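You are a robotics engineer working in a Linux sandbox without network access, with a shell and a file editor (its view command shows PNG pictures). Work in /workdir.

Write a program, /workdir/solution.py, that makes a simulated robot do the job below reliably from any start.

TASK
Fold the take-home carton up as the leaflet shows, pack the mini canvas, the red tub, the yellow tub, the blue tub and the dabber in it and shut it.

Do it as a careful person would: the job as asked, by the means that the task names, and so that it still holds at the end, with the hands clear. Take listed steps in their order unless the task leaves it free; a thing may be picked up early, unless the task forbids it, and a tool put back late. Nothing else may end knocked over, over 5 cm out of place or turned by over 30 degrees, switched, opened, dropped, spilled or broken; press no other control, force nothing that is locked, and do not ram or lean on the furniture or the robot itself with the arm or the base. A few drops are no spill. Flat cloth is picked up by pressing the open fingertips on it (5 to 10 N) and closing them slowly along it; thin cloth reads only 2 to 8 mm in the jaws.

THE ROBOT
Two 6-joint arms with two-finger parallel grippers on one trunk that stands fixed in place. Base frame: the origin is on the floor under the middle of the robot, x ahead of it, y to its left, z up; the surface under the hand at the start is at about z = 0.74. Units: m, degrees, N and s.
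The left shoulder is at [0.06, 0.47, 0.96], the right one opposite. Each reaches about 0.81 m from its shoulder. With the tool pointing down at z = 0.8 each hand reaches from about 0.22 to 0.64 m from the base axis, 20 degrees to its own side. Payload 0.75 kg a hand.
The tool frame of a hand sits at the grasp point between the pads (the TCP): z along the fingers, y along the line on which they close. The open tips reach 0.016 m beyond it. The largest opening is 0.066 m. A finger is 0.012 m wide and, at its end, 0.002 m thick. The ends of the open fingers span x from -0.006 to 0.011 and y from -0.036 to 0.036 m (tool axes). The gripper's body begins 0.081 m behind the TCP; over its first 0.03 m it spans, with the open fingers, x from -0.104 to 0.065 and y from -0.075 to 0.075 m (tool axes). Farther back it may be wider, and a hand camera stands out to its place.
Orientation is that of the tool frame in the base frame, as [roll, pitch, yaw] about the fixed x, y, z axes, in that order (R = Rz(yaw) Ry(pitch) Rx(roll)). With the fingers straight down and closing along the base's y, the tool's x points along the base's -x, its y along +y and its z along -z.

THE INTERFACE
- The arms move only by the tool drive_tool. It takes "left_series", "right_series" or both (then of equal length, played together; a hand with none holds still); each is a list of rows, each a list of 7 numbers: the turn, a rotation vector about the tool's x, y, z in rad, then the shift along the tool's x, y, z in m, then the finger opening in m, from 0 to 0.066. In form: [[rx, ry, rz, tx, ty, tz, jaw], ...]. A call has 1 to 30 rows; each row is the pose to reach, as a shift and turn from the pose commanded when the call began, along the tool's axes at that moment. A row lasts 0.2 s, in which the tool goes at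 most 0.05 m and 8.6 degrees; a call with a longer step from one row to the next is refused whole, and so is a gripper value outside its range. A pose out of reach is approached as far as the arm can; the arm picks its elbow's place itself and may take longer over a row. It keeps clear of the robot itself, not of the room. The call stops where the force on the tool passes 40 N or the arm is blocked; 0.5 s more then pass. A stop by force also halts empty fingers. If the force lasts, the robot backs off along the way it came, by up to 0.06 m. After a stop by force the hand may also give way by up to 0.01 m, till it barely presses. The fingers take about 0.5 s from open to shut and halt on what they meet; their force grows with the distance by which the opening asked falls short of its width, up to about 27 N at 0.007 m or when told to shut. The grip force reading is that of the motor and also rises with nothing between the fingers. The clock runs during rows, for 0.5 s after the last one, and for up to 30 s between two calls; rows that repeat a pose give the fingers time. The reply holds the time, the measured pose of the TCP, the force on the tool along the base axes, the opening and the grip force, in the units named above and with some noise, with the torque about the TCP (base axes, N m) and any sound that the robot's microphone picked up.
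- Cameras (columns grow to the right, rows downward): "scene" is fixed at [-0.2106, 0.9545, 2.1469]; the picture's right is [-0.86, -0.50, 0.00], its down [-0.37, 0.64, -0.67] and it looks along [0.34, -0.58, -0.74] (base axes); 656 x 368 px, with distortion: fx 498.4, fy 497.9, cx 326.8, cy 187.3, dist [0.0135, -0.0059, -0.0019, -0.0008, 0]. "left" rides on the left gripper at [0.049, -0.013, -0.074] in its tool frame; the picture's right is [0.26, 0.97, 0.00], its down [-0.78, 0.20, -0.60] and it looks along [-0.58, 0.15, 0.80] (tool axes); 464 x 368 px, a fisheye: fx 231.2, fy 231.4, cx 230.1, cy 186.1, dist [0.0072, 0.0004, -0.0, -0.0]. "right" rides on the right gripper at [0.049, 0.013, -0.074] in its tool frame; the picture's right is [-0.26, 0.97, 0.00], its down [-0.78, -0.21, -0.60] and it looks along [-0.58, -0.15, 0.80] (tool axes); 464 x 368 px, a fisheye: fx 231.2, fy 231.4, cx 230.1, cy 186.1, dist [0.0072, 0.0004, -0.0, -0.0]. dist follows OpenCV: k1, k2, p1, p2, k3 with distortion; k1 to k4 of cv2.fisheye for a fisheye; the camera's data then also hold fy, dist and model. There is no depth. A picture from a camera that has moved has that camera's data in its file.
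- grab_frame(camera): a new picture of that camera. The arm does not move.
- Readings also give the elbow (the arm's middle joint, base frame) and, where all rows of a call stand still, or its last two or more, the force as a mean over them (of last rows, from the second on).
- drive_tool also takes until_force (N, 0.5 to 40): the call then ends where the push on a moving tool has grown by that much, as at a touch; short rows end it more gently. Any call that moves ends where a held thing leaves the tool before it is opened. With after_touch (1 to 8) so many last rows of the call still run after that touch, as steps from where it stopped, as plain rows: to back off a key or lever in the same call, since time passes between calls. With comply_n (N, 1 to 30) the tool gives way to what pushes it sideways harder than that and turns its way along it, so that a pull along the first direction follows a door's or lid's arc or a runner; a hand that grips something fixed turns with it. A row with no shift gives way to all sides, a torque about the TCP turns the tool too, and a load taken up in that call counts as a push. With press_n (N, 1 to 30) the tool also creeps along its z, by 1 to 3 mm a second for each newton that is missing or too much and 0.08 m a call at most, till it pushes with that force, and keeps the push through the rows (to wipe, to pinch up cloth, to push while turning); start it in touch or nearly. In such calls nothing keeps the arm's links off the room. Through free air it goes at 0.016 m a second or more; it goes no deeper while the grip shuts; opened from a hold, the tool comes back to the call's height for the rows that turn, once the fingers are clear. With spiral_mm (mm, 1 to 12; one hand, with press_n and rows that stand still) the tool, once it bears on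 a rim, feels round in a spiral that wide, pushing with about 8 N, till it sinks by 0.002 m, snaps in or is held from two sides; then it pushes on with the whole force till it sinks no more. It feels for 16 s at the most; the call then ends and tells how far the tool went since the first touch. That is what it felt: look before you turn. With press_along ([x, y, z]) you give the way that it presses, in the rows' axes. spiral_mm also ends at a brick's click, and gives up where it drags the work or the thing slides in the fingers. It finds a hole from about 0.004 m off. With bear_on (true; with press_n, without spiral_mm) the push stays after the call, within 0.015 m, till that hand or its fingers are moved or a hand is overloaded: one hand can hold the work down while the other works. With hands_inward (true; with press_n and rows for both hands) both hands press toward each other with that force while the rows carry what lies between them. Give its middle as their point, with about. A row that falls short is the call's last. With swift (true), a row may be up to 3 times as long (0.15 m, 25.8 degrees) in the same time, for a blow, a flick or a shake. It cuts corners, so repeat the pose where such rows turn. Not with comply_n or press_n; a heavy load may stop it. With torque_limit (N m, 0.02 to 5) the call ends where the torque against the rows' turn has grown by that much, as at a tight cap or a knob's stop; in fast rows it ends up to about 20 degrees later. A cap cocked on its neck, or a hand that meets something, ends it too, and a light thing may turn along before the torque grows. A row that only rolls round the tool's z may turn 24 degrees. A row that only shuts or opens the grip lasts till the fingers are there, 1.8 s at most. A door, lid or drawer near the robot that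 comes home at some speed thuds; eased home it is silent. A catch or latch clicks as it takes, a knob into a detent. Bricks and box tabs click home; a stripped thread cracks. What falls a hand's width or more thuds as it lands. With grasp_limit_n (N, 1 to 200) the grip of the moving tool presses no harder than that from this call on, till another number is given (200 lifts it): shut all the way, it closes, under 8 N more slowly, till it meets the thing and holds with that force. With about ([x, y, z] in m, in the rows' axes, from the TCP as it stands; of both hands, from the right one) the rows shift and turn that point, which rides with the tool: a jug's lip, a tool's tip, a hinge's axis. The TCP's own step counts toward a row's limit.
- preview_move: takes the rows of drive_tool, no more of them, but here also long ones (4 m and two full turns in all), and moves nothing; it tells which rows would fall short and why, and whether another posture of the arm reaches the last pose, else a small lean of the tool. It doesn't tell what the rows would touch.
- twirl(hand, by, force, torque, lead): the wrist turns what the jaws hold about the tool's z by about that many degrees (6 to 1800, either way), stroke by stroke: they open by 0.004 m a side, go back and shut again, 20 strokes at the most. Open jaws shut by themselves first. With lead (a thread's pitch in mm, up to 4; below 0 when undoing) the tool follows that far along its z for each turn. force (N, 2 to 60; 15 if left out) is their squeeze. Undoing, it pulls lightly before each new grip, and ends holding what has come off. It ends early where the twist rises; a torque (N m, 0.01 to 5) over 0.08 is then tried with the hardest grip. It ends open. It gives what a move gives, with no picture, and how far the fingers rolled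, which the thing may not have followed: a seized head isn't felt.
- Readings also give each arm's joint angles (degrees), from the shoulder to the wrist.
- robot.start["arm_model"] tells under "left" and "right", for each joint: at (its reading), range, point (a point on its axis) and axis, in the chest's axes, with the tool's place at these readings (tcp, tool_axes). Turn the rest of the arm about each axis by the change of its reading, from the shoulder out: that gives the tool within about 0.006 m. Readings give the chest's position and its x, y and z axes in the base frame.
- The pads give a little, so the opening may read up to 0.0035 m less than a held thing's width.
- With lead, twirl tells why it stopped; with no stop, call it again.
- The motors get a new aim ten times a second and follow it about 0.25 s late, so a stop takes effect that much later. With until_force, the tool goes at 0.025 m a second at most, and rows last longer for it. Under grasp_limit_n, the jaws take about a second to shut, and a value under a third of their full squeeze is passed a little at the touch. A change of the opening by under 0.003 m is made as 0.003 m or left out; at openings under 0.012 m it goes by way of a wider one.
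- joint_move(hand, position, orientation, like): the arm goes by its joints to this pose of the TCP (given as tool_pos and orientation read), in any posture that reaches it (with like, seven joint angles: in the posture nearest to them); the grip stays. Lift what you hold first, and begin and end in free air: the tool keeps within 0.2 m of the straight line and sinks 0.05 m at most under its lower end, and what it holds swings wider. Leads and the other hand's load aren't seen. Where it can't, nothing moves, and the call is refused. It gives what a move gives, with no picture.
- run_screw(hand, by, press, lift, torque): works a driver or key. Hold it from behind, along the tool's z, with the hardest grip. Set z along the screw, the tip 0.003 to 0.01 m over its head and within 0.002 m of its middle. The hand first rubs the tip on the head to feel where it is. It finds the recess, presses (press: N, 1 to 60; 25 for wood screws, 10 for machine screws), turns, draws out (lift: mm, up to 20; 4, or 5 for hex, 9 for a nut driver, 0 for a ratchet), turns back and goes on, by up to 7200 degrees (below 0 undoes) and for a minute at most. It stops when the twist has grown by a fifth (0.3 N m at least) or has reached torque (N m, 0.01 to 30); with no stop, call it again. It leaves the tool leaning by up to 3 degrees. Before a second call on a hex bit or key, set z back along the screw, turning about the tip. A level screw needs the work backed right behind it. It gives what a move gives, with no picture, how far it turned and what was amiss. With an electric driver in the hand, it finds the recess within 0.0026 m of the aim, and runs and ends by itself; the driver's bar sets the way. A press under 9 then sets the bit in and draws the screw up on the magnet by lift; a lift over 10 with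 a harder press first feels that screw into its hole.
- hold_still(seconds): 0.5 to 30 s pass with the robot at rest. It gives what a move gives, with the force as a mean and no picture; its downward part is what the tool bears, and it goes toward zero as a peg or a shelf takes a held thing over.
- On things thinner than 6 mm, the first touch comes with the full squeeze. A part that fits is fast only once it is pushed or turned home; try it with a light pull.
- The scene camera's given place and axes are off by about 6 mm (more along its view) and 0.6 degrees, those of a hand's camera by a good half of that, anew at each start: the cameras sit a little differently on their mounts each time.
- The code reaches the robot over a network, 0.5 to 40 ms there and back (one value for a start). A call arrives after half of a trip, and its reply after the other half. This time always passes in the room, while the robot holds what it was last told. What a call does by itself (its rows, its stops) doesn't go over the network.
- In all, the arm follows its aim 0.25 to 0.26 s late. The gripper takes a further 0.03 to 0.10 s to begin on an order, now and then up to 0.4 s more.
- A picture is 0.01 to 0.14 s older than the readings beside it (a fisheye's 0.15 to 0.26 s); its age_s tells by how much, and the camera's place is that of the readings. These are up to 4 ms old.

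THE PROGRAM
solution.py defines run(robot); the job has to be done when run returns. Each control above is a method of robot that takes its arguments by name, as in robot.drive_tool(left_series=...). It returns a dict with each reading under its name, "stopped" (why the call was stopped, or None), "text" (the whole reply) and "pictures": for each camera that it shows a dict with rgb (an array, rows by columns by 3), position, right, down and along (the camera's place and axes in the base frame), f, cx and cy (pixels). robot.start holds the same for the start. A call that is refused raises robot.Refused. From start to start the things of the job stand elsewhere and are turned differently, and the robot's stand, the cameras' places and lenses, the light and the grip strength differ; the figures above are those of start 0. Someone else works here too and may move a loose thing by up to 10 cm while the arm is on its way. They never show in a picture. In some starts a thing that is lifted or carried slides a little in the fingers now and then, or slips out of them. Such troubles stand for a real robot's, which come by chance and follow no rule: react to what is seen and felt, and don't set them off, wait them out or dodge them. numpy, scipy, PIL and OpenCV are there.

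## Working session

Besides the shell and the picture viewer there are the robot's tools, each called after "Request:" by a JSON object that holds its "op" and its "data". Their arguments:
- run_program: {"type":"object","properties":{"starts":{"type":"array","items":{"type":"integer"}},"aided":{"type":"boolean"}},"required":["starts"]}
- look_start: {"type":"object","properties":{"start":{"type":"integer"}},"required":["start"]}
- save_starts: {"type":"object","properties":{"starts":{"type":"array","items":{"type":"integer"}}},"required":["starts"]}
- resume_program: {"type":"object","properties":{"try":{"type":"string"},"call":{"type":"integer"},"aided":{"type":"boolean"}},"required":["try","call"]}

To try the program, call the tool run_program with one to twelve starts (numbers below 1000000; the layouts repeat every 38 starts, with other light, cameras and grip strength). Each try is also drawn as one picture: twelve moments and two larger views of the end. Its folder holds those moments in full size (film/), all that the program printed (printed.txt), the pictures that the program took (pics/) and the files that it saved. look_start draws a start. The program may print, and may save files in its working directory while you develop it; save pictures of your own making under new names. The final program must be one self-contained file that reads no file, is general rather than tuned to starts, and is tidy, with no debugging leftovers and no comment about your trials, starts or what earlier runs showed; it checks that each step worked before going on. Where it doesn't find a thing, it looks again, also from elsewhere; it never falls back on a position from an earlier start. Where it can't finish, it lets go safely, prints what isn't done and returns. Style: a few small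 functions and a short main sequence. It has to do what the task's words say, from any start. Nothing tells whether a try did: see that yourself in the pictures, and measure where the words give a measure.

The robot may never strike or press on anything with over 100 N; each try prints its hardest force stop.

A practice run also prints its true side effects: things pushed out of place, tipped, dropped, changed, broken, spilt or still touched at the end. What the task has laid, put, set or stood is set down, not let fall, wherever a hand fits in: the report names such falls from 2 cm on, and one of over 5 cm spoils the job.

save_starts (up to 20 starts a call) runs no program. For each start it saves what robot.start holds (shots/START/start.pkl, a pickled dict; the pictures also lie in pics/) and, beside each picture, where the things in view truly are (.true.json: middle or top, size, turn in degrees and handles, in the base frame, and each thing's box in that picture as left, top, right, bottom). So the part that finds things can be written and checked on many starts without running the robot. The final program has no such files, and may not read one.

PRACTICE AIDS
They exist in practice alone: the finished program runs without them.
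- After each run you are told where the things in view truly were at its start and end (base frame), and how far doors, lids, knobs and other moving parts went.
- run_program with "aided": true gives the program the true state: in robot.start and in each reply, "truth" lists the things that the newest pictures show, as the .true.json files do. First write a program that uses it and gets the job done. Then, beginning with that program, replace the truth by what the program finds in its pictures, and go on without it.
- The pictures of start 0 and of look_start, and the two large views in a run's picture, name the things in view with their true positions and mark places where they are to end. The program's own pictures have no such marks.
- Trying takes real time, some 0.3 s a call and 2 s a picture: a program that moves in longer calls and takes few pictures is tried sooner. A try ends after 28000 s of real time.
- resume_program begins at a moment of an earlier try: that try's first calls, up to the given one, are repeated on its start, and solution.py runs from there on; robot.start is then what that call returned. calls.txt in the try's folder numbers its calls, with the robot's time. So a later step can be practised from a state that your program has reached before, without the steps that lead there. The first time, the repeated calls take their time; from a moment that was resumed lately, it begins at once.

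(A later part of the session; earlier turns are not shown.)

Request:
{"op": "run_program", "data": {"starts": [41,50,52,53,57,38,40,42,43,45,46,51], "aided": true}}

```text
start 41: the program ran to its end; ended at 883 s after 717 calls; force stops 1, the hardest at 40 N; side effects: none; picture: runs/050_start41/film.png
truly, at the start (base frame, m): take-home carton middle [0.48, -0.109, 0.741], turned -6.0 degrees; mini canvas middle [0.686, -0.398, 0.754], turned -26.0 degrees; take-home carton inside top [0.48, -0.108, 0.743], turned -6.0 degrees; red tub middle [0.441, 0.325, 0.756], turned -79.0 degrees; yellow tub middle [0.511, 0.338, 0.756], turned -39.0 degrees; blue tub middle [0.582, 0.352, 0.756], turned 1.0 degrees; dabber middle [0.632, -0.499, 0.754], turned 64.0 degrees; take-home carton left front ear middle [0.351, -0.218, 0.741], turned to -0.0 degrees (shut 90.0, open 0.0); take-home carton left lid wing middle [0.401, 0.14, 0.741], turned to 0.0 degrees (shut 90.0, open 0.0); take-home carton front wall middle [0.466, -0.229, 0.741], turned to -0.0 degrees (shut 90.0, open 0.0); take-home carton wall top middle [0.463, -0.257, 0.741], turned to -0.0 degrees (shut 90.0, open 0.0); take-home carton left side middle [0.365, -0.097, 0.741], turned to -0.0 degrees (shut 90.0, open 0.0); take-home carton inner wall middle [0.46, -0.283, 0.741], turned to 0.0 degrees (shut 90.0, open 0.0); take-home carton left back ear middle [0.378, 0.023, 0.741], turned to 0.0 degrees (shut 90.0, open 0.0); take-home carton lid middle [0.506, 0.126, 0.741], turned to 0.0 degrees (shut 90.0, open 0.0); take-home carton right front ear middle [0.581, -0.244, 0.741], turned to -0.0 degrees (shut 90.0, open 0.0)
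truly, at the end (base frame, m): take-home carton inside top [0.429, -0.069, 0.743], turned 11.0 degrees; take-home carton wall top middle [0.448, -0.162, 0.79], turned to 84.2 degrees (shut 90.0, open 0.0); take-home carton front wall middle [0.448, -0.166, 0.766], turned to 89.4 degrees (shut 90.0, open 0.0); take-home carton inner wall middle [0.447, -0.159, 0.767], turned to 94.9 degrees (shut 90.0, open 0.0); tub board middle [0.519, 0.347, 0.749], turned -79.0 degrees; take-home carton left side middle [0.34, -0.088, 0.766], turned to 89.6 degrees (shut 90.0, open 0.0); take-home carton left lid wing middle [0.345, -0.083, 0.767], turned to 94.4 degrees (shut 90.0, open 0.0); take-home carton lid middle [0.428, -0.064, 0.786], turned to 94.5 degrees (shut 90.0, open 0.0); take-home carton back wall middle [0.41, 0.025, 0.766], turned to 87.5 degrees (shut 90.0, open 0.0); take-home carton left back ear middle [0.348, 0.008, 0.766], turned to 89.6 degrees (shut 90.0, open 0.0); take-home carton right side middle [0.519, -0.053, 0.766], turned to 89.6 degrees (shut 90.0, open 0.0); canvas board middle [0.663, -0.454, 0.749], turned -25.0 degrees
truly, parts that move: take-home carton left front ear turns from 90 (shut) to 0 (open) degrees: -0 at the start, -15.8 to 149.8 on the way, 89.6 at the end; take-home carton left lid wing turns from 90 (shut) to 0 (open) degrees: 0 at the start, -0.7 to 172 on the way, 94.4 at the end; take-home carton front wall turns from 90 (shut) to 0 (open) degrees: -0 at the start, -0.3 to 91.4 on the way, 89.4 at the end; take-home carton wall top turns from 90 (shut) to 0 (open) degrees: -0 at the start, -0 to 108.5 on the way, 84.2 at the end; take-home carton left side turns from 90 (shut) to 0 (open) degrees: -0 at the start, -0.6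 to 141.9 on the way, 89.6 at the end; take-home carton inner wall turns from 90 (shut) to 0 (open) degrees: 0 at the start, 0 to 99.9 on the way, 94.9 at the end; take-home carton left back ear turns from 90 (shut) to 0 (open) degrees: 0 at the start, -15.8 to 172 on the way, 89.6 at the end; take-home carton lid turns from 90 (shut) to 0 (open) degrees: 0 at the start, -1.3 to 94.5 on the way, 94.5 at the end

start 50: the program ran to its end; ended at 857 s after 698 calls; force stops 0; side effects: none; picture: runs/050_start50/film.png
truly, at the start (base frame, m): take-home carton middle [0.402, -0.095, 0.741], turned 15.0 degrees; mini canvas middle [0.394, -0.395, 0.754], turned 9.0 degrees; take-home carton inside top [0.401, -0.093, 0.743], turned 15.0 degrees; red tub middle [0.346, 0.372, 0.756], turned -106.0 degrees; yellow tub middle [0.415, 0.352, 0.756], turned -66.0 degrees; blue tub middle [0.484, 0.333, 0.756], turned -26.0 degrees; dabber middle [0.407, -0.509, 0.754], turned 99.0 degrees; take-home carton lid middle [0.342, 0.134, 0.741], turned to -0.0 degrees (shut 90.0, open 0.0); take-home carton back wall middle [0.371, 0.022, 0.741], turned to -0.0 degrees (shut 90.0, open 0.0); take-home carton left side middle [0.29, -0.124, 0.741], turned to 0.0 degrees (shut 90.0, open 0.0); take-home carton left lid wing middle [0.239, 0.11, 0.741], turned to 0.0 degrees (shut 90.0, open 0.0); take-home carton right lid wing middle [0.444, 0.163, 0.741], turned to 0.0 degrees (shut 90.0, open 0.0); take-home carton left back ear middle [0.26, -0.008, 0.741], turned to 0.0 degrees (shut 90.0, open 0.0); take-home carton lid flap middle [0.314, 0.241, 0.741], turned to 0.0 degrees (shut 90.0, open 0.0); take-home carton left front ear middle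 [0.321, -0.243, 0.741], turned to -0.0 degrees (shut 90.0, open 0.0); take-home carton right back ear middle [0.483, 0.05, 0.741], turned to 0.0 degrees (shut 90.0, open 0.0)
truly, at the end (base frame, m): take-home carton inside top [0.402, -0.092, 0.743], turned 0.0 degrees; take-home carton wall top middle [0.402, -0.187, 0.79], turned to 80.8 degrees (shut 90.0, open 0.0); tub board middle [0.425, 0.358, 0.749], turned -106.0 degrees; take-home carton front wall middle [0.402, -0.19, 0.766], turned to 89.5 degrees (shut 90.0, open 0.0); take-home carton inner wall middle [0.402, -0.183, 0.767], turned to 98.2 degrees (shut 90.0, open 0.0); canvas board middle [0.403, -0.464, 0.749], turned 7.0 degrees; take-home carton left side middle [0.31, -0.093, 0.766], turned to 89.5 degrees (shut 90.0, open 0.0); take-home carton left lid wing middle [0.316, -0.089, 0.768], turned to 94.7 degrees (shut 90.0, open 0.0); take-home carton lid middle [0.402, -0.086, 0.786], turned to 94.4 degrees (shut 90.0, open 0.0); take-home carton right side middle [0.493, -0.094, 0.766], turned to 89.5 degrees (shut 90.0, open 0.0); take-home carton left back ear middle [0.337, 0.0, 0.766], turned to 89.7 degrees (shut 90.0, open 0.0); take-home carton back wall middle [0.402, 0.004, 0.766], turned to 87.5 degrees (shut 90.0, open 0.0)
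truly, parts that move: take-home carton lid turns from 90 (shut) to 0 (open) degrees: -0 at the start, -1.3 to 94.4 on the way, 94.4 at the end; take-home carton back wall turns from 90 (shut) to 0 (open) degrees: -0 at the start, -0.4 to 90.8 on the way, 87.5 at the end; take-home carton left side turns from 90 (shut) to 0 (open) degrees: 0 at the start, 0 to 141.7 on the way, 89.5 at the end; take-home carton left lid wing turns from 90 (shut) to 0 (open) degrees: 0 at the start, 0 to 172 on the way, 94.7 at the end; take-home carton right lid wing turns from 90 (shut) to 0 (open) degrees: 0 at the start, 0 to 172 on the way, 95.4 at the end; take-home carton left back ear turns from 90 (shut) to 0 (open) degrees: 0 at the start, -15 to 172 on the way, 89.7 at the end; take-home carton lid flap turns from 90 (shut) to 0 (open) degrees: 0 at the start, 0 to 124.1 on the way, 85.4 at the end; take-home carton left front ear turns from 90 (shut) to 0 (open) degrees: -0 at the start, -15.1 to 138.2 on the way, 89.6 at the end

start 52: the program ran to its end; ended at 849 s after 706 calls; force stops 3, the hardest at 40 N; side effects: none; picture: runs/050_start52/film.png
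truly, at the start (base frame, m): take-home carton middle [0.345, -0.093, 0.741], turned 7.0 degrees; mini canvas middle [0.345, -0.439, 0.754], turned 101.0 degrees; take-home carton inside top [0.344, -0.092, 0.743], turned 7.0 degrees; red tub middle [0.287, 0.366, 0.756], turned -84.0 degrees; yellow tub middle [0.359, 0.374, 0.756], turned -44.0 degrees; blue tub middle [0.43, 0.381, 0.756], turned -4.0 degrees; dabber middle [0.459, -0.423, 0.754], turned -169.0 degrees; take-home carton lid middle [0.315, 0.141, 0.741], turned to 0.0 degrees (shut 90.0, open 0.0); take-home carton left side middle [0.23, -0.108, 0.741], turned to 0.0 degrees (shut 90.0, open 0.0); take-home carton lid flap middle [0.301, 0.251, 0.741], turned to 0.0 degrees (shut 90.0, open 0.0); take-home carton left lid wing middle [0.209, 0.131, 0.741], turned to 0.0 degrees (shut 90.0, open 0.0); take-home carton right lid wing middle [0.419, 0.158, 0.741], turned to 0.0 degrees (shut 90.0, open 0.0); take-home carton back wall middle [0.329, 0.026, 0.741], turned to -0.0 degrees (shut 90.0, open 0.0); take-home carton left back ear middle [0.215, 0.011, 0.741], turned to 0.0 degrees (shut 90.0, open 0.0); take-home carton left front ear middle [0.245, -0.229, 0.741], turned to -0.0 degrees (shut 90.0, open 0.0); take-home carton front wall middle [0.36, -0.213, 0.741], turned to -0.0 degrees (shut 90.0, open 0.0)
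truly, at the end (base frame, m): take-home carton inside top [0.41, -0.089, 0.743], turned 2.0 degrees; tub board middle [0.366, 0.383, 0.749], turned -84.0 degrees; canvas board middle [0.404, -0.428, 0.749], turned 101.0 degrees; take-home carton left front ear middle [0.35, -0.186, 0.766], turned to 89.6 degrees (shut 90.0, open 0.0); take-home carton wall top middle [0.413, -0.185, 0.79], turned to 88.8 degrees (shut 90.0, open 0.0); take-home carton front wall middle [0.413, -0.188, 0.766], turned to 89.4 degrees (shut 90.0, open 0.0); take-home carton inner wall middle [0.412, -0.181, 0.766], turned to 90.4 degrees (shut 90.0, open 0.0); take-home carton left side middle [0.318, -0.094, 0.766], turned to 89.5 degrees (shut 90.0, open 0.0); take-home carton left lid wing middle [0.324, -0.09, 0.767], turned to 94.0 degrees (shut 90.0, open 0.0); take-home carton lid middle [0.41, -0.085, 0.786], turned to 93.2 degrees (shut 90.0, open 0.0); take-home carton right side middle [0.502, -0.089, 0.766], turned to 89.5 degrees (shut 90.0, open 0.0); take-home carton left back ear middle [0.343, 0.0, 0.766], turned to 91.4 degrees (shut 90.0, open 0.0); take-home carton back wall middle [0.407, 0.006, 0.766], turned to 88.9 degrees (shut 90.0, open 0.0)
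truly, parts that move: take-home carton lid turns from 90 (shut) to 0 (open) degrees: 0 at the start, -0.3 to 93.2 on the way, 93.2 at the end; take-home carton left side turns from 90 (shut) to 0 (open) degrees: 0 at the start, 0 to 140.6 on the way, 89.5 at the end; take-home carton lid flap turns from 90 (shut) to 0 (open) degrees: 0 at the start, -0.1 to 120.3 on the way, 86.8 at the end; take-home carton left lid wing turns from 90 (shut) to 0 (open) degrees: 0 at the start, 0 to 172 on the way, 94 at the end; take-home carton right lid wing turns from 90 (shut) to 0 (open) degrees: 0 at the start, 0 to 172 on the way, 95.6 at the end; take-home carton back wall turns from 90 (shut) to 0 (open) degrees: -0 at the start, -0.9 to 90.8 on the way, 88.9 at the end; take-home carton left back ear turns from 90 (shut) to 0 (open) degrees: 0 at the start, -12.7 to 172 on the way, 91.4 at the end; take-home carton left front ear turns from 90 (shut) to 0 (open) degrees: -0 at the start, -12.7 to 136.2 on the way, 89.6 at the end

start 53: the program ran to its end; ended at 928 s after 764 calls; force stops 4, the hardest at 43 N; side effects: none; picture: runs/050_start53/film.png
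truly, at the start (base frame, m): take-home carton middle [0.418, -0.075, 0.741], turned 2.0 degrees; mini canvas middle [0.511, -0.337, 0.754], turned -70.0 degrees; take-home carton inside top [0.418, -0.073, 0.743], turned 2.0 degrees; red tub middle [0.462, 0.522, 0.756], turned 165.0 degrees; yellow tub middle [0.444, 0.453, 0.756], turned -155.0 degrees; blue tub middle [0.426, 0.383, 0.756], turned -115.0 degrees; dabber middle [0.401, -0.372, 0.754], turned 20.0 degrees; take-home carton lid middle [0.408, 0.161, 0.741], turned to 0.0 degrees (shut 90.0, open 0.0); take-home carton left lid wing middle [0.302, 0.16, 0.741], turned to 0.0 degrees (shut 90.0, open 0.0); take-home carton lid flap middle [0.404, 0.272, 0.741], turned to 0.0 degrees (shut 90.0, open 0.0); take-home carton right lid wing middle [0.514, 0.169, 0.741], turned to 0.0 degrees (shut 90.0, open 0.0); take-home carton back wall middle [0.413, 0.046, 0.741], turned to -0.0 degrees (shut 90.0, open 0.0); take-home carton left back ear middle [0.298, 0.04, 0.741], turned to 0.0 degrees (shut 90.0, open 0.0); take-home carton left side middle [0.303, -0.08, 0.741], turned to 0.0 degrees (shut 90.0, open 0.0); take-home carton left front ear middle [0.308, -0.202, 0.741], turned to -0.0 degrees (shut 90.0, open 0.0); take-home carton front wall middle [0.423, -0.196, 0.741], turned to -0.0 degrees (shut 90.0, open 0.0)
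truly, at the end (base frame, m): take-home carton middle [0.377, -0.098, 0.741], turned 4.0 degrees; take-home carton inside top [0.377, -0.096, 0.743], turned 4.0 degrees; take-home carton wall top middle [0.383, -0.191, 0.79], turned to 87.2 degrees (shut 90.0, open 0.0); take-home carton front wall middle [0.383, -0.194, 0.766], turned to 89.4 degrees (shut 90.0, open 0.0); take-home carton inner wall middle [0.383, -0.187, 0.766], turned to 91.9 degrees (shut 90.0, open 0.0); take-home carton lid flap middle [0.382, -0.183, 0.767], turned to 86.2 degrees (shut 90.0, open 0.0); canvas board middle [0.461, -0.366, 0.749], turned -70.0 degrees; tub board middle [0.463, 0.445, 0.749], turned 163.0 degrees; take-home carton left side middle [0.285, -0.103, 0.766], turned to 89.3 degrees (shut 90.0, open 0.0); take-home carton left lid wing middle [0.292, -0.099, 0.769], turned to 94.7 degrees (shut 90.0, open 0.0); take-home carton lid middle [0.377, -0.091, 0.788], turned to 93.5 degrees (shut 90.0, open 0.0); take-home carton right side middle [0.469, -0.092, 0.766], turned to 89.3 degrees (shut 90.0, open 0.0); take-home carton back wall middle [0.371, 0.0, 0.766], turned to 87.5 degrees (shut 90.0, open 0.0); take-home carton left back ear middle [0.307, -0.008, 0.766], turned to 89.5 degrees (shut 90.0, open 0.0)
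truly, parts that move: take-home carton lid turns from 90 (shut) to 0 (open) degrees: 0 at the start, -2.2 to 93.5 on the way, 93.5 at the end; take-home carton left lid wing turns from 90 (shut) to 0 (open) degrees: 0 at the start, -0.1 to 172 on the way, 94.7 at the end; take-home carton lid flap turns from 90 (shut) to 0 (open) degrees: 0 at the start, -0.1 to 122 on the way, 86.2 at the end; take-home carton right lid wing turns from 90 (shut) to 0 (open) degrees: 0 at the start, 0 to 172 on the way, 95.7 at the end; take-home carton back wall turns from 90 (shut) to 0 (open) degrees: -0 at the start, -0.2 to 91.1 on the way, 87.5 at the end; take-home carton left back ear turns from 90 (shut) to 0 (open) degrees: 0 at the start, -14.6 to 172 on the way, 89.5 at the end; take-home carton left side turns from 90 (shut) to 0 (open) degrees: 0 at the start, 0 to 141.5 on the way, 89.3 at the end; take-home carton left front ear turns from 90 (shut) to 0 (open) degrees: -0 at the start, -14.6 to 137.5 on the way, 89.6 at the end

start 57: the program ran to its end; ended at 820 s after 671 calls; force stops 0; side effects: none; picture: runs/050_start57/film.png
truly, at the start (base frame, m): take-home carton middle [0.436, -0.06, 0.741], turned -1.0 degrees; mini canvas middle [0.614, -0.393, 0.754], turned -74.0 degrees; take-home carton inside top [0.436, -0.059, 0.743], turned -1.0 degrees; red tub middle [0.341, 0.364, 0.756], turned -64.0 degrees; yellow tub middle [0.406, 0.395, 0.756], turned -24.0 degrees; blue tub middle [0.471, 0.427, 0.756], turned 16.0 degrees; dabber middle [0.502, -0.42, 0.754], turned 16.0 degrees; take-home carton lid flap middle [0.44, 0.287, 0.741], turned to 0.0 degrees (shut 90.0, open 0.0); take-home carton lid middle [0.439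, 0.176, 0.741], turned to 0.0 degrees (shut 90.0, open 0.0); take-home carton left lid wing middle [0.333, 0.18, 0.741], turned to 0.0 degrees (shut 90.0, open 0.0); tub board middle [0.41, 0.406, 0.749], turned -64.0 degrees; take-home carton right lid wing middle [0.545, 0.178, 0.741], turned to 0.0 degrees (shut 90.0, open 0.0); take-home carton left side middle [0.32, -0.059, 0.741], turned to 0.0 degrees (shut 90.0, open 0.0); take-home carton left front ear middle [0.319, -0.182, 0.741], turned to -0.0 degrees (shut 90.0, open 0.0); take-home carton back wall middle [0.437, 0.06, 0.741], turned to -0.0 degrees (shut 90.0, open 0.0); take-home carton left back ear middle [0.322, 0.061, 0.741], turned to 0.0 degrees (shut 90.0, open 0.0)
truly, at the end (base frame, m): take-home carton middle [0.387, -0.085, 0.741], turned 1.0 degrees; take-home carton inside top [0.387, -0.084, 0.743], turned 1.0 degrees; take-home carton wall top middle [0.388, -0.179, 0.79], turned to 81.8 degrees (shut 90.0, open 0.0); tub board middle [0.409, 0.406, 0.749], turned -64.0 degrees; take-home carton front wall middle [0.388, -0.182, 0.766], turned to 89.5 degrees (shut 90.0, open 0.0); take-home carton inner wall middle [0.388, -0.175, 0.767], turned to 97.3 degrees (shut 90.0, open 0.0); take-home carton lid flap middle [0.388, -0.17, 0.767], turned to 86.2 degrees (shut 90.0, open 0.0); take-home carton left side middle [0.295, -0.087, 0.766], turned to 89.3 degrees (shut 90.0, open 0.0); take-home carton lid middle [0.387, -0.078, 0.788], turned to 93.5 degrees (shut 90.0, open 0.0); take-home carton left lid wing middle [0.301, -0.082, 0.769], turned to 94.5 degrees (shut 90.0, open 0.0); canvas board middle [0.556, -0.41, 0.749], turned -74.0 degrees; take-home carton right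 side middle [0.478, -0.084, 0.766], turned to 89.3 degrees (shut 90.0, open 0.0); take-home carton left back ear middle [0.32, 0.007, 0.766], turned to 89.6 degrees (shut 90.0, open 0.0); take-home carton back wall middle [0.385, 0.012, 0.766], turned to 87.5 degrees (shut 90.0, open 0.0)
truly, parts that move: take-home carton lid flap turns from 90 (shut) to 0 (open) degrees: 0 at the start, 0 to 120.8 on the way, 86.2 at the end; take-home carton lid turns from 90 (shut) to 0 (open) degrees: 0 at the start, -2 to 93.5 on the way, 93.5 at the end; take-home carton left lid wing turns from 90 (shut) to 0 (open) degrees: 0 at the start, 0 to 172 on the way, 94.5 at the end; take-home carton right lid wing turns from 90 (shut) to 0 (open) degrees: 0 at the start, 0 to 172 on the way, 95.6 at the end; take-home carton left side turns from 90 (shut) to 0 (open) degrees: 0 at the start, 0 to 141.8 on the way, 89.3 at the end; take-home carton left front ear turns from 90 (shut) to 0 (open) degrees: -0 at the start, -15.5 to 135.7 on the way, 89.6 at the end; take-home carton back wall turns from 90 (shut) to 0 (open) degrees: -0 at the start, -1.1 to 90.8 on the way, 87.5 at the end; take-home carton left back ear turns from 90 (shut) to 0 (open) degrees: 0 at the start, -15.5 to 172 on the way, 89.6 at the end

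start 38: the program ran to its end; ended at 1020 s after 857 calls; force stops 2, the hardest at 40 N; side effects: none; picture: runs/050_start38/film.png
truly, at the start (base frame, m): take-home carton middle [0.484, -0.184, 0.741], turned 19.0 degrees; mini canvas middle [0.512, -0.541, 0.754], turned -134.0 degrees; take-home carton inside top [0.483, -0.182, 0.743], turned 19.0 degrees; red tub middle [0.449, 0.401, 0.756], turned -155.0 degrees; yellow tub middle [0.479, 0.336, 0.756], turned -115.0 degrees; blue tub middle [0.51, 0.27, 0.756], turned -75.0 degrees; dabber middle [0.433, -0.458, 0.754], turned -44.0 degrees; take-home carton left side middle [0.374, -0.221, 0.741], turned to 0.0 degrees (shut 90.0, open 0.0); take-home carton left back ear middle [0.336, -0.107, 0.741], turned to 0.0 degrees (shut 90.0, open 0.0); take-home carton back wall middle [0.445, -0.069, 0.741], turned to -0.0 degrees (shut 90.0, open 0.0); take-home carton left front ear middle [0.413, -0.337, 0.741], turned to -0.0 degrees (shut 90.0, open 0.0); take-home carton front wall middle [0.522, -0.298, 0.741], turned to -0.0 degrees (shut 90.0, open 0.0); take-home carton left lid wing middle [0.307, 0.01, 0.741], turned to 0.0 degrees (shut 90.0, open 0.0); take-home carton wall top middle [0.531, -0.324, 0.741], turned to -0.0 degrees (shut 90.0, open 0.0); take-home carton lid flap middle [0.373, 0.145, 0.741], turned to 0.0 degrees (shut 90.0, open 0.0); take-home carton lid middle [0.408, 0.04, 0.741], turned to 0.0 degrees (shut 90.0, open 0.0)
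truly, at the end (base frame, m): take-home carton middle [0.374, -0.084, 0.741], turned 0.0 degrees; take-home carton inside top [0.374, -0.082, 0.743], turned 0.0 degrees; take-home carton wall top middle [0.374, -0.177, 0.79], turned to 81.2 degrees (shut 90.0, open 0.0); take-home carton front wall middle [0.374, -0.181, 0.766], turned to 89.5 degrees (shut 90.0, open 0.0); take-home carton inner wall middle [0.374, -0.174, 0.767], turned to 97.9 degrees (shut 90.0, open 0.0); tub board middle [0.492, 0.333, 0.749], turned -154.0 degrees; canvas board middle [0.47, -0.5, 0.749], turned -134.0 degrees; take-home carton lid middle [0.374, -0.077, 0.786], turned to 94.5 degrees (shut 90.0, open 0.0); take-home carton left side middle [0.283, -0.084, 0.766], turned to 89.6 degrees (shut 90.0, open 0.0); take-home carton left lid wing middle [0.289, -0.079, 0.767], turned to 94.3 degrees (shut 90.0, open 0.0); take-home carton right side middle [0.466, -0.084, 0.766], turned to 89.6 degrees (shut 90.0, open 0.0); take-home carton left back ear middle [0.31, 0.01, 0.766], turned to 89.6 degrees (shut 90.0, open 0.0); take-home carton back wall middle [0.374, 0.014, 0.766], turned to 87.5 degrees (shut 90.0, open 0.0)
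truly, parts that move: take-home carton left side turns from 90 (shut) to 0 (open) degrees: 0 at the start, 0 to 141.4 on the way, 89.6 at the end; take-home carton left back ear turns from 90 (shut) to 0 (open) degrees: 0 at the start, -14.3 to 172 on the way, 89.6 at the end; take-home carton back wall turns from 90 (shut) to 0 (open) degrees: -0 at the start, -0.3 to 90.7 on the way, 87.5 at the end; take-home carton left front ear turns from 90 (shut) to 0 (open) degrees: -0 at the start, -14.3 to 139.1 on the way, 89.6 at the end; take-home carton front wall turns from 90 (shut) to 0 (open) degrees: -0 at the start, -0 to 92.5 on the way, 89.5 at the end; take-home carton left lid wing turns from 90 (shut) to 0 (open) degrees: 0 at the start, 0 to 172 on the way, 94.3 at the end; take-home carton wall top turns from 90 (shut) to 0 (open) degrees: -0 at the start, -0.1 to 99.7 on the way, 81.2 at the end; take-home carton lid flap turns from 90 (shut) to 0 (open) degrees: 0 at the start, 0 to 122.2 on the way, 85.2 at the end

start 40: the program ran to its end; ended at 1009 s after 823 calls; force stops 3, the hardest at 60 N; side effects: none; picture: runs/050_start40/film.png
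truly, at the start (base frame, m): take-home carton middle [0.442, -0.051, 0.741], turned -16.0 degrees; mini canvas middle [0.51, -0.366, 0.754], turned 70.0 degrees; take-home carton inside top [0.443, -0.049, 0.743], turned -16.0 degrees; red tub middle [0.523, 0.503, 0.756], turned 144.0 degrees; yellow tub middle [0.481, 0.445, 0.756], turned -176.0 degrees; blue tub middle [0.438, 0.387, 0.756], turned -136.0 degrees; dabber middle [0.617, -0.409, 0.754], turned 160.0 degrees; take-home carton left lid wing middle [0.406, 0.208, 0.741], turned to 0.0 degrees (shut 90.0, open 0.0); take-home carton left back ear middle [0.364, 0.096, 0.741], turned to 0.0 degrees (shut 90.0, open 0.0); take-home carton lid middle [0.507, 0.177, 0.741], turned to 0.0 degrees (shut 90.0, open 0.0); take-home carton left front ear middle [0.298, -0.137, 0.741], turned to -0.0 degrees (shut 90.0, open 0.0); take-home carton left side middle [0.331, -0.019, 0.741], turned to 0.0 degrees (shut 90.0, open 0.0); take-home carton front wall middle [0.409, -0.167, 0.741], turned to -0.0 degrees (shut 90.0, open 0.0); take-home carton wall top middle [0.402, -0.193, 0.741], turned to -0.0 degrees (shut 90.0, open 0.0); take-home carton back wall middle [0.475, 0.065, 0.741], turned to -0.0 degrees (shut 90.0, open 0.0); take-home carton lid flap middle [0.537, 0.283, 0.741], turned to 0.0 degrees (shut 90.0, open 0.0)
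truly, at the end (base frame, m): take-home carton middle [0.393, -0.096, 0.741], turned 1.0 degrees; take-home carton inside top [0.393, -0.094, 0.743], turned 1.0 degrees; take-home carton wall top middle [0.395, -0.189, 0.79], turned to 81.4 degrees (shut 90.0, open 0.0); take-home carton front wall middle [0.395, -0.193, 0.766], turned to 89.5 degrees (shut 90.0, open 0.0); take-home carton inner wall middle [0.395, -0.186, 0.767], turned to 97.7 degrees (shut 90.0, open 0.0); tub board middle [0.473, 0.437, 0.749], turned 139.0 degrees; take-home carton left side middle [0.302, -0.097, 0.766], turned to 89.5 degrees (shut 90.0, open 0.0); take-home carton lid middle [0.393, -0.09, 0.786], turned to 93.2 degrees (shut 90.0, open 0.0); take-home carton left lid wing middle [0.308, -0.094, 0.767], turned to 94.0 degrees (shut 90.0, open 0.0); canvas board middle [0.567, -0.396, 0.749], turned 74.0 degrees; take-home carton right side middle [0.485, -0.094, 0.766], turned to 89.5 degrees (shut 90.0, open 0.0); take-home carton left back ear middle [0.327, -0.004, 0.766], turned to 91.5 degrees (shut 90.0, open 0.0); take-home carton back wall middle [0.392, 0.001, 0.766], turned to 88.9 degrees (shut 90.0, open 0.0)
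truly, parts that move: take-home carton left lid wing turns from 90 (shut) to 0 (open) degrees: 0 at the start, 0 to 172 on the way, 94 at the end; take-home carton left back ear turns from 90 (shut) to 0 (open) degrees: 0 at the start, -14.4 to 172 on the way, 91.5 at the end; take-home carton lid turns from 90 (shut) to 0 (open) degrees: 0 at the start, -2 to 93.2 on the way, 93.2 at the end; take-home carton left front ear turns from 90 (shut) to 0 (open) degrees: -0 at the start, -14.4 to 147.3 on the way, 89.6 at the end; take-home carton left side turns from 90 (shut) to 0 (open) degrees: 0 at the start, -0.8 to 141.4 on the way, 89.5 at the end; take-home carton front wall turns from 90 (shut) to 0 (open) degrees: -0 at the start, -0 to 94.5 on the way, 89.5 at the end; take-home carton wall top turns from 90 (shut) to 0 (open) degrees: -0 at the start, -0.4 to 103.4 on the way, 81.4 at the end; take-home carton back wall turns from 90 (shut) to 0 (open) degrees: -0 at the start, -0.5 to 91 on the way, 88.9 at the end

start 42: the program ran to its end; ended at 861 s after 704 calls; force stops 0; side effects: none; picture: runs/050_start42/film.png
truly, at the start (base frame, m): take-home carton middle [0.394, -0.141, 0.741], turned -16.0 degrees; mini canvas middle [0.539, -0.444, 0.754], turned -99.0 degrees; take-home carton inside top [0.394, -0.139, 0.743], turned -16.0 degrees; red tub middle [0.461, 0.34, 0.756], turned 54.0 degrees; yellow tub middle [0.403, 0.383, 0.756], turned 94.0 degrees; blue tub middle [0.345, 0.425, 0.756], turned 134.0 degrees; dabber middle [0.426, -0.421, 0.754], turned -9.0 degrees; take-home carton left lid wing middle [0.358, 0.119, 0.741], turned to 0.0 degrees (shut 90.0, open 0.0); take-home carton lid middle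 [0.459, 0.087, 0.741], turned to 0.0 degrees (shut 90.0, open 0.0); take-home carton lid flap middle [0.489, 0.193, 0.741], turned to 0.0 degrees (shut 90.0, open 0.0); take-home carton left back ear middle [0.316, 0.007, 0.741], turned to 0.0 degrees (shut 90.0, open 0.0); take-home carton front wall middle [0.361, -0.257, 0.741], turned to -0.0 degrees (shut 90.0, open 0.0); take-home carton back wall middle [0.427, -0.024, 0.741], turned to -0.0 degrees (shut 90.0, open 0.0); take-home carton wall top middle [0.353, -0.283, 0.741], turned to -0.0 degrees (shut 90.0, open 0.0); take-home carton right lid wing middle [0.561, 0.061, 0.741], turned to 0.0 degrees (shut 90.0, open 0.0); take-home carton inner wall middle [0.346, -0.309, 0.741], turned to 0.0 degrees (shut 90.0, open 0.0)
truly, at the end (base frame, m): take-home carton inside top [0.427, -0.084, 0.743], turned 8.0 degrees; tub board middle [0.392, 0.381, 0.749], turned 54.0 degrees; take-home carton wall top middle [0.44, -0.178, 0.79], turned to 82.9 degrees (shut 90.0, open 0.0); take-home carton front wall middle [0.441, -0.181, 0.766], turned to 89.4 degrees (shut 90.0, open 0.0); take-home carton inner wall middle [0.44, -0.174, 0.767], turned to 96.2 degrees (shut 90.0, open 0.0); canvas board middle [0.48, -0.436, 0.749], turned -99.0 degrees; take-home carton left side middle [0.336, -0.098, 0.766], turned to 89.6 degrees (shut 90.0, open 0.0); take-home carton left lid wing middle [0.342, -0.093, 0.767], turned to 95.5 degrees (shut 90.0, open 0.0); take-home carton lid middle [0.426, -0.079, 0.786], turned to 94.5 degrees (shut 90.0, open 0.0); take-home carton right side middle [0.518, -0.073, 0.766], turned to 89.6 degrees (shut 90.0, open 0.0); take-home carton back wall middle [0.414, 0.011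, 0.766], turned to 87.5 degrees (shut 90.0, open 0.0); take-home carton left back ear middle [0.35, -0.002, 0.766], turned to 89.7 degrees (shut 90.0, open 0.0)
truly, parts that move: take-home carton left lid wing turns from 90 (shut) to 0 (open) degrees: 0 at the start, 0 to 172 on the way, 95.5 at the end; take-home carton lid turns from 90 (shut) to 0 (open) degrees: 0 at the start, -1.1 to 94.5 on the way, 94.5 at the end; take-home carton lid flap turns from 90 (shut) to 0 (open) degrees: 0 at the start, 0 to 121.1 on the way, 85.2 at the end; take-home carton left back ear turns from 90 (shut) to 0 (open) degrees: 0 at the start, -15 to 172 on the way, 89.7 at the end; take-home carton front wall turns from 90 (shut) to 0 (open) degrees: -0 at the start, -0 to 91.6 on the way, 89.4 at the end; take-home carton back wall turns from 90 (shut) to 0 (open) degrees: -0 at the start, -0.2 to 90.7 on the way, 87.5 at the end; take-home carton wall top turns from 90 (shut) to 0 (open) degrees: -0 at the start, -0.1 to 106.2 on the way, 82.9 at the end; take-home carton right lid wing turns from 90 (shut) to 0 (open) degrees: 0 at the start, 0 to 172 on the way, 94.9 at the end

start 43: the program ran to its end; ended at 935 s after 762 calls; force stops 3, the hardest at 40 N; side effects: none; picture: runs/050_start43/film.png
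truly, at the start (base frame, m): take-home carton middle [0.474, -0.113, 0.741], turned 0.0 degrees; mini canvas middle [0.42, -0.383, 0.754], turned 2.0 degrees; take-home carton inside top [0.474, -0.111, 0.743], turned 0.0 degrees; red tub middle [0.386, 0.467, 0.756], turned 177.0 degrees; yellow tub middle [0.381, 0.395, 0.756], turned -143.0 degrees; blue tub middle [0.377, 0.324, 0.756], turned -103.0 degrees; dabber middle [0.42, -0.498, 0.754], turned 92.0 degrees; take-home carton left lid wing middle [0.37, 0.127, 0.741], turned to 0.0 degrees (shut 90.0, open 0.0); take-home carton lid flap middle [0.476, 0.234, 0.741], turned to 0.0 degrees (shut 90.0, open 0.0); take-home carton left side middle [0.358, -0.112, 0.741], turned to 0.0 degrees (shut 90.0, open 0.0); take-home carton lid middle [0.475, 0.123, 0.741], turned to 0.0 degrees (shut 90.0, open 0.0); take-home carton left front ear middle [0.357, -0.235, 0.741], turned to -0.0 degrees (shut 90.0, open 0.0); tub board middle [0.389, 0.387, 0.749], turned 177.0 degrees; take-home carton left back ear middle [0.359, 0.008, 0.741], turned to 0.0 degrees (shut 90.0, open 0.0); take-home carton front wall middle [0.473, -0.234, 0.741], turned to -0.0 degrees (shut 90.0, open 0.0); take-home carton wall top middle [0.472, -0.261, 0.741], turned to -0.0 degrees (shut 90.0, open 0.0)
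truly, at the end (base frame, m): take-home carton middle [0.404, -0.083, 0.741], turned -11.0 degrees; tub board middle [0.389, 0.401, 0.749], turned 179.0 degrees; take-home carton wall top middle [0.387, -0.174, 0.79], turned to 82.7 degrees (shut 90.0, open 0.0); take-home carton front wall middle [0.386, -0.178, 0.766], turned to 89.4 degrees (shut 90.0, open 0.0); take-home carton lid flap middle [0.388, -0.166, 0.776], turned to 88.4 degrees (shut 90.0, open 0.0); canvas board middle [0.429, -0.456, 0.749], turned 0.0 degrees; take-home carton lid middle [0.406, -0.075, 0.793], turned to 90.7 degrees (shut 90.0, open 0.0); take-home carton left lid wing middle [0.321, -0.063, 0.774], turned to 96.0 degrees (shut 90.0, open 0.0); take-home carton left side middle [0.314, -0.065, 0.766], turned to 89.0 degrees (shut 90.0, open 0.0); take-home carton right side middle [0.495, -0.1, 0.766], turned to 89.0 degrees (shut 90.0, open 0.0); take-home carton left back ear middle [0.358, 0.021, 0.766], turned to 89.4 degrees (shut 90.0, open 0.0); take-home carton back wall middle [0.422, 0.014, 0.766], turned to 87.2 degrees (shut 90.0, open 0.0)
truly, parts that move: take-home carton left lid wing turns from 90 (shut) to 0 (open) degrees: 0 at the start, -0.2 to 172 on the way, 96 at the end; take-home carton lid flap turns from 90 (shut) to 0 (open) degrees: 0 at the start, 0 to 117.8 on the way, 88.4 at the end; take-home carton left side turns from 90 (shut) to 0 (open) degrees: 0 at the start, -0.8 to 141.5 on the way, 89 at the end; take-home carton lid turns from 90 (shut) to 0 (open) degrees: 0 at the start, -2 to 90.7 on the way, 90.7 at the end; take-home carton left front ear turns from 90 (shut) to 0 (open) degrees: -0 at the start, -14.5 to 144.5 on the way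, 89.6 at the end; take-home carton left back ear turns from 90 (shut) to 0 (open) degrees: 0 at the start, -14.5 to 172 on the way, 89.4 at the end; take-home carton front wall turns from 90 (shut) to 0 (open) degrees: -0 at the start, -0 to 94.2 on the way, 89.4 at the end; take-home carton wall top turns from 90 (shut) to 0 (open) degrees: -0 at the start, -0 to 109.1 on the way, 82.7 at the end

start 45: the program ran to its end; ended at 1280 s after 1056 calls; force stops 23, the hardest at 45 N; side effects: none; picture: runs/050_start45/film.png
truly, at the start (base frame, m): take-home carton middle [0.465, -0.055, 0.741], turned 29.0 degrees; mini canvas middle [0.42, -0.318, 0.754], turned 60.0 degrees; take-home carton inside top [0.464, -0.053, 0.743], turned 29.0 degrees; red tub middle [0.566, 0.543, 0.756], turned 127.0 degrees; yellow tub middle [0.508, 0.499, 0.756], turned 167.0 degrees; blue tub middle [0.451, 0.455, 0.756], turned -153.0 degrees; dabber middle [0.518, -0.379, 0.754], turned 150.0 degrees; take-home carton left side middle [0.364, -0.111, 0.741], turned to 0.0 degrees (shut 90.0, open 0.0); take-home carton left back ear middle [0.305, -0.007, 0.741], turned to 0.0 degrees (shut 90.0, open 0.0); take-home carton back wall middle [0.406, 0.05, 0.741], turned to -0.0 degrees (shut 90.0, open 0.0); take-home carton left front ear middle [0.424, -0.218, 0.741], turned to -0.0 degrees (shut 90.0, open 0.0); take-home carton front wall middle [0.524, -0.16, 0.741], turned to -0.0 degrees (shut 90.0, open 0.0); take-home carton left lid wing middle [0.255, 0.102, 0.741], turned to 0.0 degrees (shut 90.0, open 0.0); take-home carton wall top middle [0.537, -0.184, 0.741], turned to -0.0 degrees (shut 90.0, open 0.0); take-home carton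 right lid wing middle [0.44, 0.206, 0.741], turned to 0.0 degrees (shut 90.0, open 0.0); tub board middle [0.507, 0.488, 0.749], turned 127.0 degrees
truly, at the end (base frame, m): take-home carton middle [0.358, -0.067, 0.741], turned 7.0 degrees; mini canvas middle [0.325, -0.107, 0.751], turned -175.0 degrees; take-home carton inside top [0.358, -0.065, 0.743], turned 7.0 degrees; red tub middle [0.361, -0.039, 0.753], turned 3.0 degrees; yellow tub middle [0.308, -0.025, 0.753], turned 63.0 degrees; blue tub middle [0.4, 0.002, 0.753], turned -177.0 degrees; dabber middle [0.411, -0.089, 0.751], turned -84.0 degrees; take-home carton lid flap middle [0.327, 0.195, 0.891], turned to 67.3 degrees (shut 90.0, open 0.0); take-home carton wall top middle [0.369, -0.16, 0.79], turned to 86.1 degrees (shut 90.0, open 0.0); canvas board middle [0.469, -0.353, 0.749], turned 64.0 degrees; take-home carton lid middle [0.334, 0.14, 0.808], turned to 46.1 degrees (shut 90.0, open 0.0); take-home carton left front ear middle [0.307, -0.167, 0.766], turned to 89.6 degrees (shut 90.0, open 0.0); take-home carton front wall middle [0.37, -0.163, 0.766], turned to 89.4 degrees (shut 90.0, open 0.0); take-home carton right lid wing middle [0.419, 0.138, 0.823], turned to 96.4 degrees (shut 90.0, open 0.0); take-home carton inner wall middle [0.369, -0.156, 0.766], turned to 93.0 degrees (shut 90.0, open 0.0); take-home carton left lid wing middle [0.25, 0.118, 0.823], turned to 94.9 degrees (shut 90.0, open 0.0)
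truly, parts that move: take-home carton left side turns from 90 (shut) to 0 (open) degrees: 0 at the start, 0 to 142.3 on the way, 89 at the end; take-home carton left back ear turns from 90 (shut) to 0 (open) degrees: 0 at the start, -16.9 to 172 on the way, 96.3 at the end; take-home carton back wall turns from 90 (shut) to 0 (open) degrees: -0 at the start, -0.3 to 0.7 on the way, -0 at the end; take-home carton left front ear turns from 90 (shut) to 0 (open) degrees: -0 at the start, -16.9 to 140.5 on the way, 89.6 at the end; take-home carton front wall turns from 90 (shut) to 0 (open) degrees: -0 at the start, -0 to 93.6 on the way, 89.4 at the end; take-home carton left lid wing turns from 90 (shut) to 0 (open) degrees: 0 at the start, 0 to 172 on the way, 94.9 at the end; take-home carton wall top turns from 90 (shut) to 0 (open) degrees: -0 at the start, -0.4 to 98.4 on the way, 86.1 at the end; take-home carton right lid wing turns from 90 (shut) to 0 (open) degrees: 0 at the start, 0 to 172 on the way, 96.4 at the end

start 46: the program ran to its end; ended at 909 s after 735 calls; force stops 0; side effects: none; picture: runs/050_start46/film.png
truly, at the start (base frame, m): take-home carton middle [0.376, -0.053, 0.741], turned -5.0 degrees; mini canvas middle [0.491, -0.358, 0.754], turned 94.0 degrees; take-home carton inside top [0.376, -0.051, 0.743], turned -5.0 degrees; red tub middle [0.341, 0.435, 0.756], turned -110.0 degrees; yellow tub middle [0.408, 0.411, 0.756], turned -70.0 degrees; blue tub middle [0.476, 0.386, 0.756], turned -30.0 degrees; dabber middle [0.606, -0.355, 0.754], turned -176.0 degrees; take-home carton front wall middle [0.366, -0.173, 0.741], turned to -0.0 degrees (shut 90.0, open 0.0); take-home carton left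 lid wing middle [0.291, 0.194, 0.741], turned to 0.0 degrees (shut 90.0, open 0.0); take-home carton wall top middle [0.364, -0.201, 0.741], turned to -0.0 degrees (shut 90.0, open 0.0); take-home carton left front ear middle [0.251, -0.165, 0.741], turned to -0.0 degrees (shut 90.0, open 0.0); take-home carton lid middle [0.396, 0.182, 0.741], turned to 0.0 degrees (shut 90.0, open 0.0); take-home carton inner wall middle [0.362, -0.227, 0.741], turned to 0.0 degrees (shut 90.0, open 0.0); take-home carton left back ear middle [0.271, 0.076, 0.741], turned to 0.0 degrees (shut 90.0, open 0.0); take-home carton back wall middle [0.386, 0.067, 0.741], turned to -0.0 degrees (shut 90.0, open 0.0); take-home carton left side middle [0.261, -0.043, 0.741], turned to -0.0 degrees (shut 90.0, open 0.0)
truly, at the end (base frame, m): take-home carton middle [0.389, -0.087, 0.741], turned 3.0 degrees; take-home carton inside top [0.389, -0.085, 0.743], turned 3.0 degrees; take-home carton wall top middle [0.394, -0.18, 0.79], turned to 81.4 degrees (shut 90.0, open 0.0); tub board middle [0.419, 0.415, 0.749], turned -110.0 degrees; take-home carton front wall middle [0.394, -0.183, 0.766], turned to 89.5 degrees (shut 90.0, open 0.0); take-home carton inner wall middle [0.394, -0.176, 0.767], turned to 97.6 degrees (shut 90.0, open 0.0); canvas board middle [0.551, -0.358, 0.749], turned 96.0 degrees; take-home carton left side middle [0.298, -0.091, 0.766], turned to 89.6 degrees (shut 90.0, open 0.0); take-home carton left lid wing middle [0.304, -0.086, 0.767], turned to 94.9 degrees (shut 90.0, open 0.0); take-home carton lid middle [0.389, -0.08, 0.786], turned to 94.4 degrees (shut 90.0, open 0.0); take-home carton right side middle [0.481, -0.082, 0.766], turned to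 89.6 degrees (shut 90.0, open 0.0); take-home carton back wall middle [0.385, 0.011, 0.766], turned to 87.6 degrees (shut 90.0, open 0.0); take-home carton left back ear middle [0.32, 0.003, 0.766], turned to 90.0 degrees (shut 90.0, open 0.0)
truly, parts that move: take-home carton front wall turns from 90 (shut) to 0 (open) degrees: -0 at the start, -0 to 92.8 on the way, 89.5 at the end; take-home carton left lid wing turns from 90 (shut) to 0 (open) degrees: 0 at the start, 0 to 172 on the way, 94.9 at the end; take-home carton wall top turns from 90 (shut) to 0 (open) degrees: -0 at the start, -0.3 to 104.3 on the way, 81.4 at the end; take-home carton left front ear turns from 90 (shut) to 0 (open) degrees: -0 at the start, -15.5 to 139.8 on the way, 89.6 at the end; take-home carton lid turns from 90 (shut) to 0 (open) degrees: 0 at the start, -2.1 to 94.4 on the way, 94.4 at the end; take-home carton inner wall turns from 90 (shut) to 0 (open) degrees: 0 at the start, -1.3 to 109.1 on the way, 97.6 at the end; take-home carton left back ear turns from 90 (shut) to 0 (open) degrees: 0 at the start, -15.4 to 172 on the way, 90 at the end; take-home carton back wall turns from 90 (shut) to 0 (open) degrees: -0 at the start, -1 to 90.8 on the way, 87.6 at the end

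start 51: the program ran to its end; ended at 37 s after 36 calls; force stops 0; side effects: th box left dust is still touched; th box left back ear is still touched; picture: runs/050_start51/film.png
truly, at the start (base frame, m): take-home carton middle [0.433, -0.133, 0.741], turned 15.0 degrees; mini canvas middle [0.462, -0.443, 0.754], turned -117.0 degrees; take-home carton inside top [0.433, -0.131, 0.743], turned 15.0 degrees; red tub middle [0.326, 0.466, 0.756], turned -173.0 degrees; yellow tub middle [0.335, 0.395, 0.756], turned -133.0 degrees; blue tub middle [0.344, 0.323, 0.756], turned -93.0 degrees; dabber middle [0.362, -0.386, 0.754], turned -27.0 degrees; take-home carton left side middle [0.321, -0.162, 0.741], turned to 0.0 degrees (shut 90.0, open 0.0); take-home carton left back ear middle [0.29, -0.046, 0.741], turned to 0.0 degrees (shut 90.0, open 0.0); take-home carton back wall middle [0.402, -0.016, 0.741], turned to -0.0 degrees (shut 90.0, open 0.0); take-home carton lid middle [0.372, 0.096, 0.741], turned to 0.0 degrees (shut 90.0, open 0.0); take-home carton lid flap middle [0.344, 0.203, 0.741], turned to 0.0 degrees (shut 90.0, open 0.0); take-home carton left front ear middle [0.353, -0.281, 0.741], turned to -0.0 degrees (shut 90.0, open 0.0); take-home carton left lid wing middle [0.269, 0.072, 0.741], turned to 0.0 degrees (shut 90.0, open 0.0); take-home carton front wall middle [0.464, -0.249, 0.741], turned to -0.0 degrees (shut 90.0, open 0.0); take-home carton right lid wing middle [0.474, 0.126, 0.741], turned to 0.0 degrees (shut 90.0, open 0.0)
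truly, at the end (base frame, m): take-home carton middle [0.428, 0.17, 0.833], turned 5.0 degrees; mini canvas middle [0.462, -0.443, 0.754], turned -117.0 degrees; yellow tub middle [0.329, 0.412, 0.756], turned -135.0 degrees; blue tub middle [0.335, 0.34, 0.756], turned -95.0 degrees; dabber middle [0.362, -0.386, 0.754], turned -27.0 degrees; take-home carton left lid wing middle [0.315, 0.392, 0.912], turned to 0.8 degrees (shut 90.0, open 0.0); take-home carton left back ear middle [0.312, 0.272, 0.896], turned to 11.5 degrees (shut 90.0, open 0.0); take-home carton lid middle [0.419, 0.398, 0.894], turned to -3.4 degrees (shut 90.0, open 0.0); take-home carton back wall middle [0.425, 0.284, 0.872], turned to -6.0 degrees (shut 90.0, open 0.0); take-home carton left side middle [0.314, 0.161, 0.851], turned to -2.8 degrees (shut 90.0, open 0.0); take-home carton lid flap middle [0.413, 0.507, 0.915], turned to 0.0 degrees (shut 90.0, open 0.0); tub board middle [0.337, 0.407, 0.749], turned -175.0 degrees; take-home carton right lid wing middle [0.523, 0.409, 0.878], turned to 0.0 degrees (shut 90.0, open 0.0); canvas board middle [0.409, -0.416, 0.749], turned -117.0 degrees; take-home carton right back ear middle [0.539, 0.293, 0.856], turned to 0.0 degrees (shut 90.0, open 0.0); take-home carton right side middle [0.542, 0.18, 0.815], turned to 0.0 degrees (shut 90.0, open 0.0)
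truly, parts that move: take-home carton left side turns from 90 (shut) to 0 (open) degrees: 0 at the start, -2.8 to 0 on the way, -2.8 at the end; take-home carton left back ear turns from 90 (shut) to 0 (open) degrees: 0 at the start, -1.5 to 11.6 on the way, 11.5 at the end; take-home carton back wall turns from 90 (shut) to 0 (open) degrees: -0 at the start, -6 to 0.1 on the way, -6 at the end; take-home carton lid turns from 90 (shut) to 0 (open) degrees: 0 at the start, -4.2 to 0 on the way, -3.4 at the end; take-home carton lid flap turns from 90 (shut) to 0 (open) degrees: 0 at the start, 0 to 0 on the way, 0 at the end; take-home carton left front ear turns from 90 (shut) to 0 (open) degrees: -0 at the start, -0 to -0 on the way, -0 at the end; take-home carton left lid wing turns from 90 (shut) to 0 (open) degrees: 0 at the start, 0 to 0.8 on the way, 0.8 at the end; take-home carton front wall turns from 90 (shut) to 0 (open) degrees: -0 at the start, -0 to 1.7 on the way, 1 at the end
```

```bash
cd /workdir; cut -c1-200 runs/050_start51/log.txt; for f in runs/050_start*/log.txt; do echo $f $(grep -E 'GAVEUP|FINISHED|ERROR|thud' $f | cut -c1-100) shakes $(grep -c SHAKE $f) upsets $(grep -c UPSET $f); done
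```

```text
 see 6 lrlr 0.95 0.92x143 0.92x237 0.89x48 0.95x536 mm+8
 board 0.56 [0.34  0.386] 96 edge 0.254
 board 0.56 [ 0.404 -0.418] 150 edge 0.254
== mark 6 sideR
 here -18.2; (0,0,0) 3.6 (0,0,-1) 4.4
MOVE slide [ 0.39 -0.11] -5
 stances front r along 95 lean 15 tilt 0 side -1 score 13.2; back l along -104 lean 0 tilt 0 side 1 score 14.3;
 see 9 rl 0.93 0.87x86 0.93x263 mm+7
 see 18 lr 0.21 0.14x210 0.32x119 lid+4 mm+32 yaw-10
UPSET 18 the carton does not look as expected
 see 25 lr 0.12 0.19x101 0.08x227 back+6 bearL-10 mm+147 yaw+36
 see 28 lr 0.06 0.09x107 0.00x60 back+6 bearL-11 mm+143 yaw+35
 see 31 lr 0.20 0.11x237 0.28x259 back+6 bearL-11 mm+65 yaw-6
 see 34 lr 0.16 0.21x37 0.00x11 back+6 bearL-11 mm+272 yaw+40
GAVEUP the carton can't be made out
== mark 34 end
runs/050_start38/log.txt FINISHED shakes 0 upsets 3
runs/050_start40/log.txt FINISHED shakes 1 upsets 6
runs/050_start41/log.txt FINISHED shakes 0 upsets 1
runs/050_start42/log.txt FINISHED shakes 0 upsets 0
runs/050_start43/log.txt FINISHED shakes 1 upsets 4
runs/050_start45/log.txt GAVEUP the lid failed time after time shakes 1 upsets 23
runs/050_start46/log.txt FINISHED shakes 0 upsets 0
runs/050_start50/log.txt FINISHED shakes 1 upsets 0
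runs/050_start51/log.txt GAVEUP the carton can't be made out shakes 0 upsets 1
runs/050_start52/log.txt FINISHED shakes 0 upsets 3
runs/050_start53/log.txt FINISHED shakes 2 upsets 6
runs/050_start57/log.txt FINISHED shakes 1 upsets 0
```

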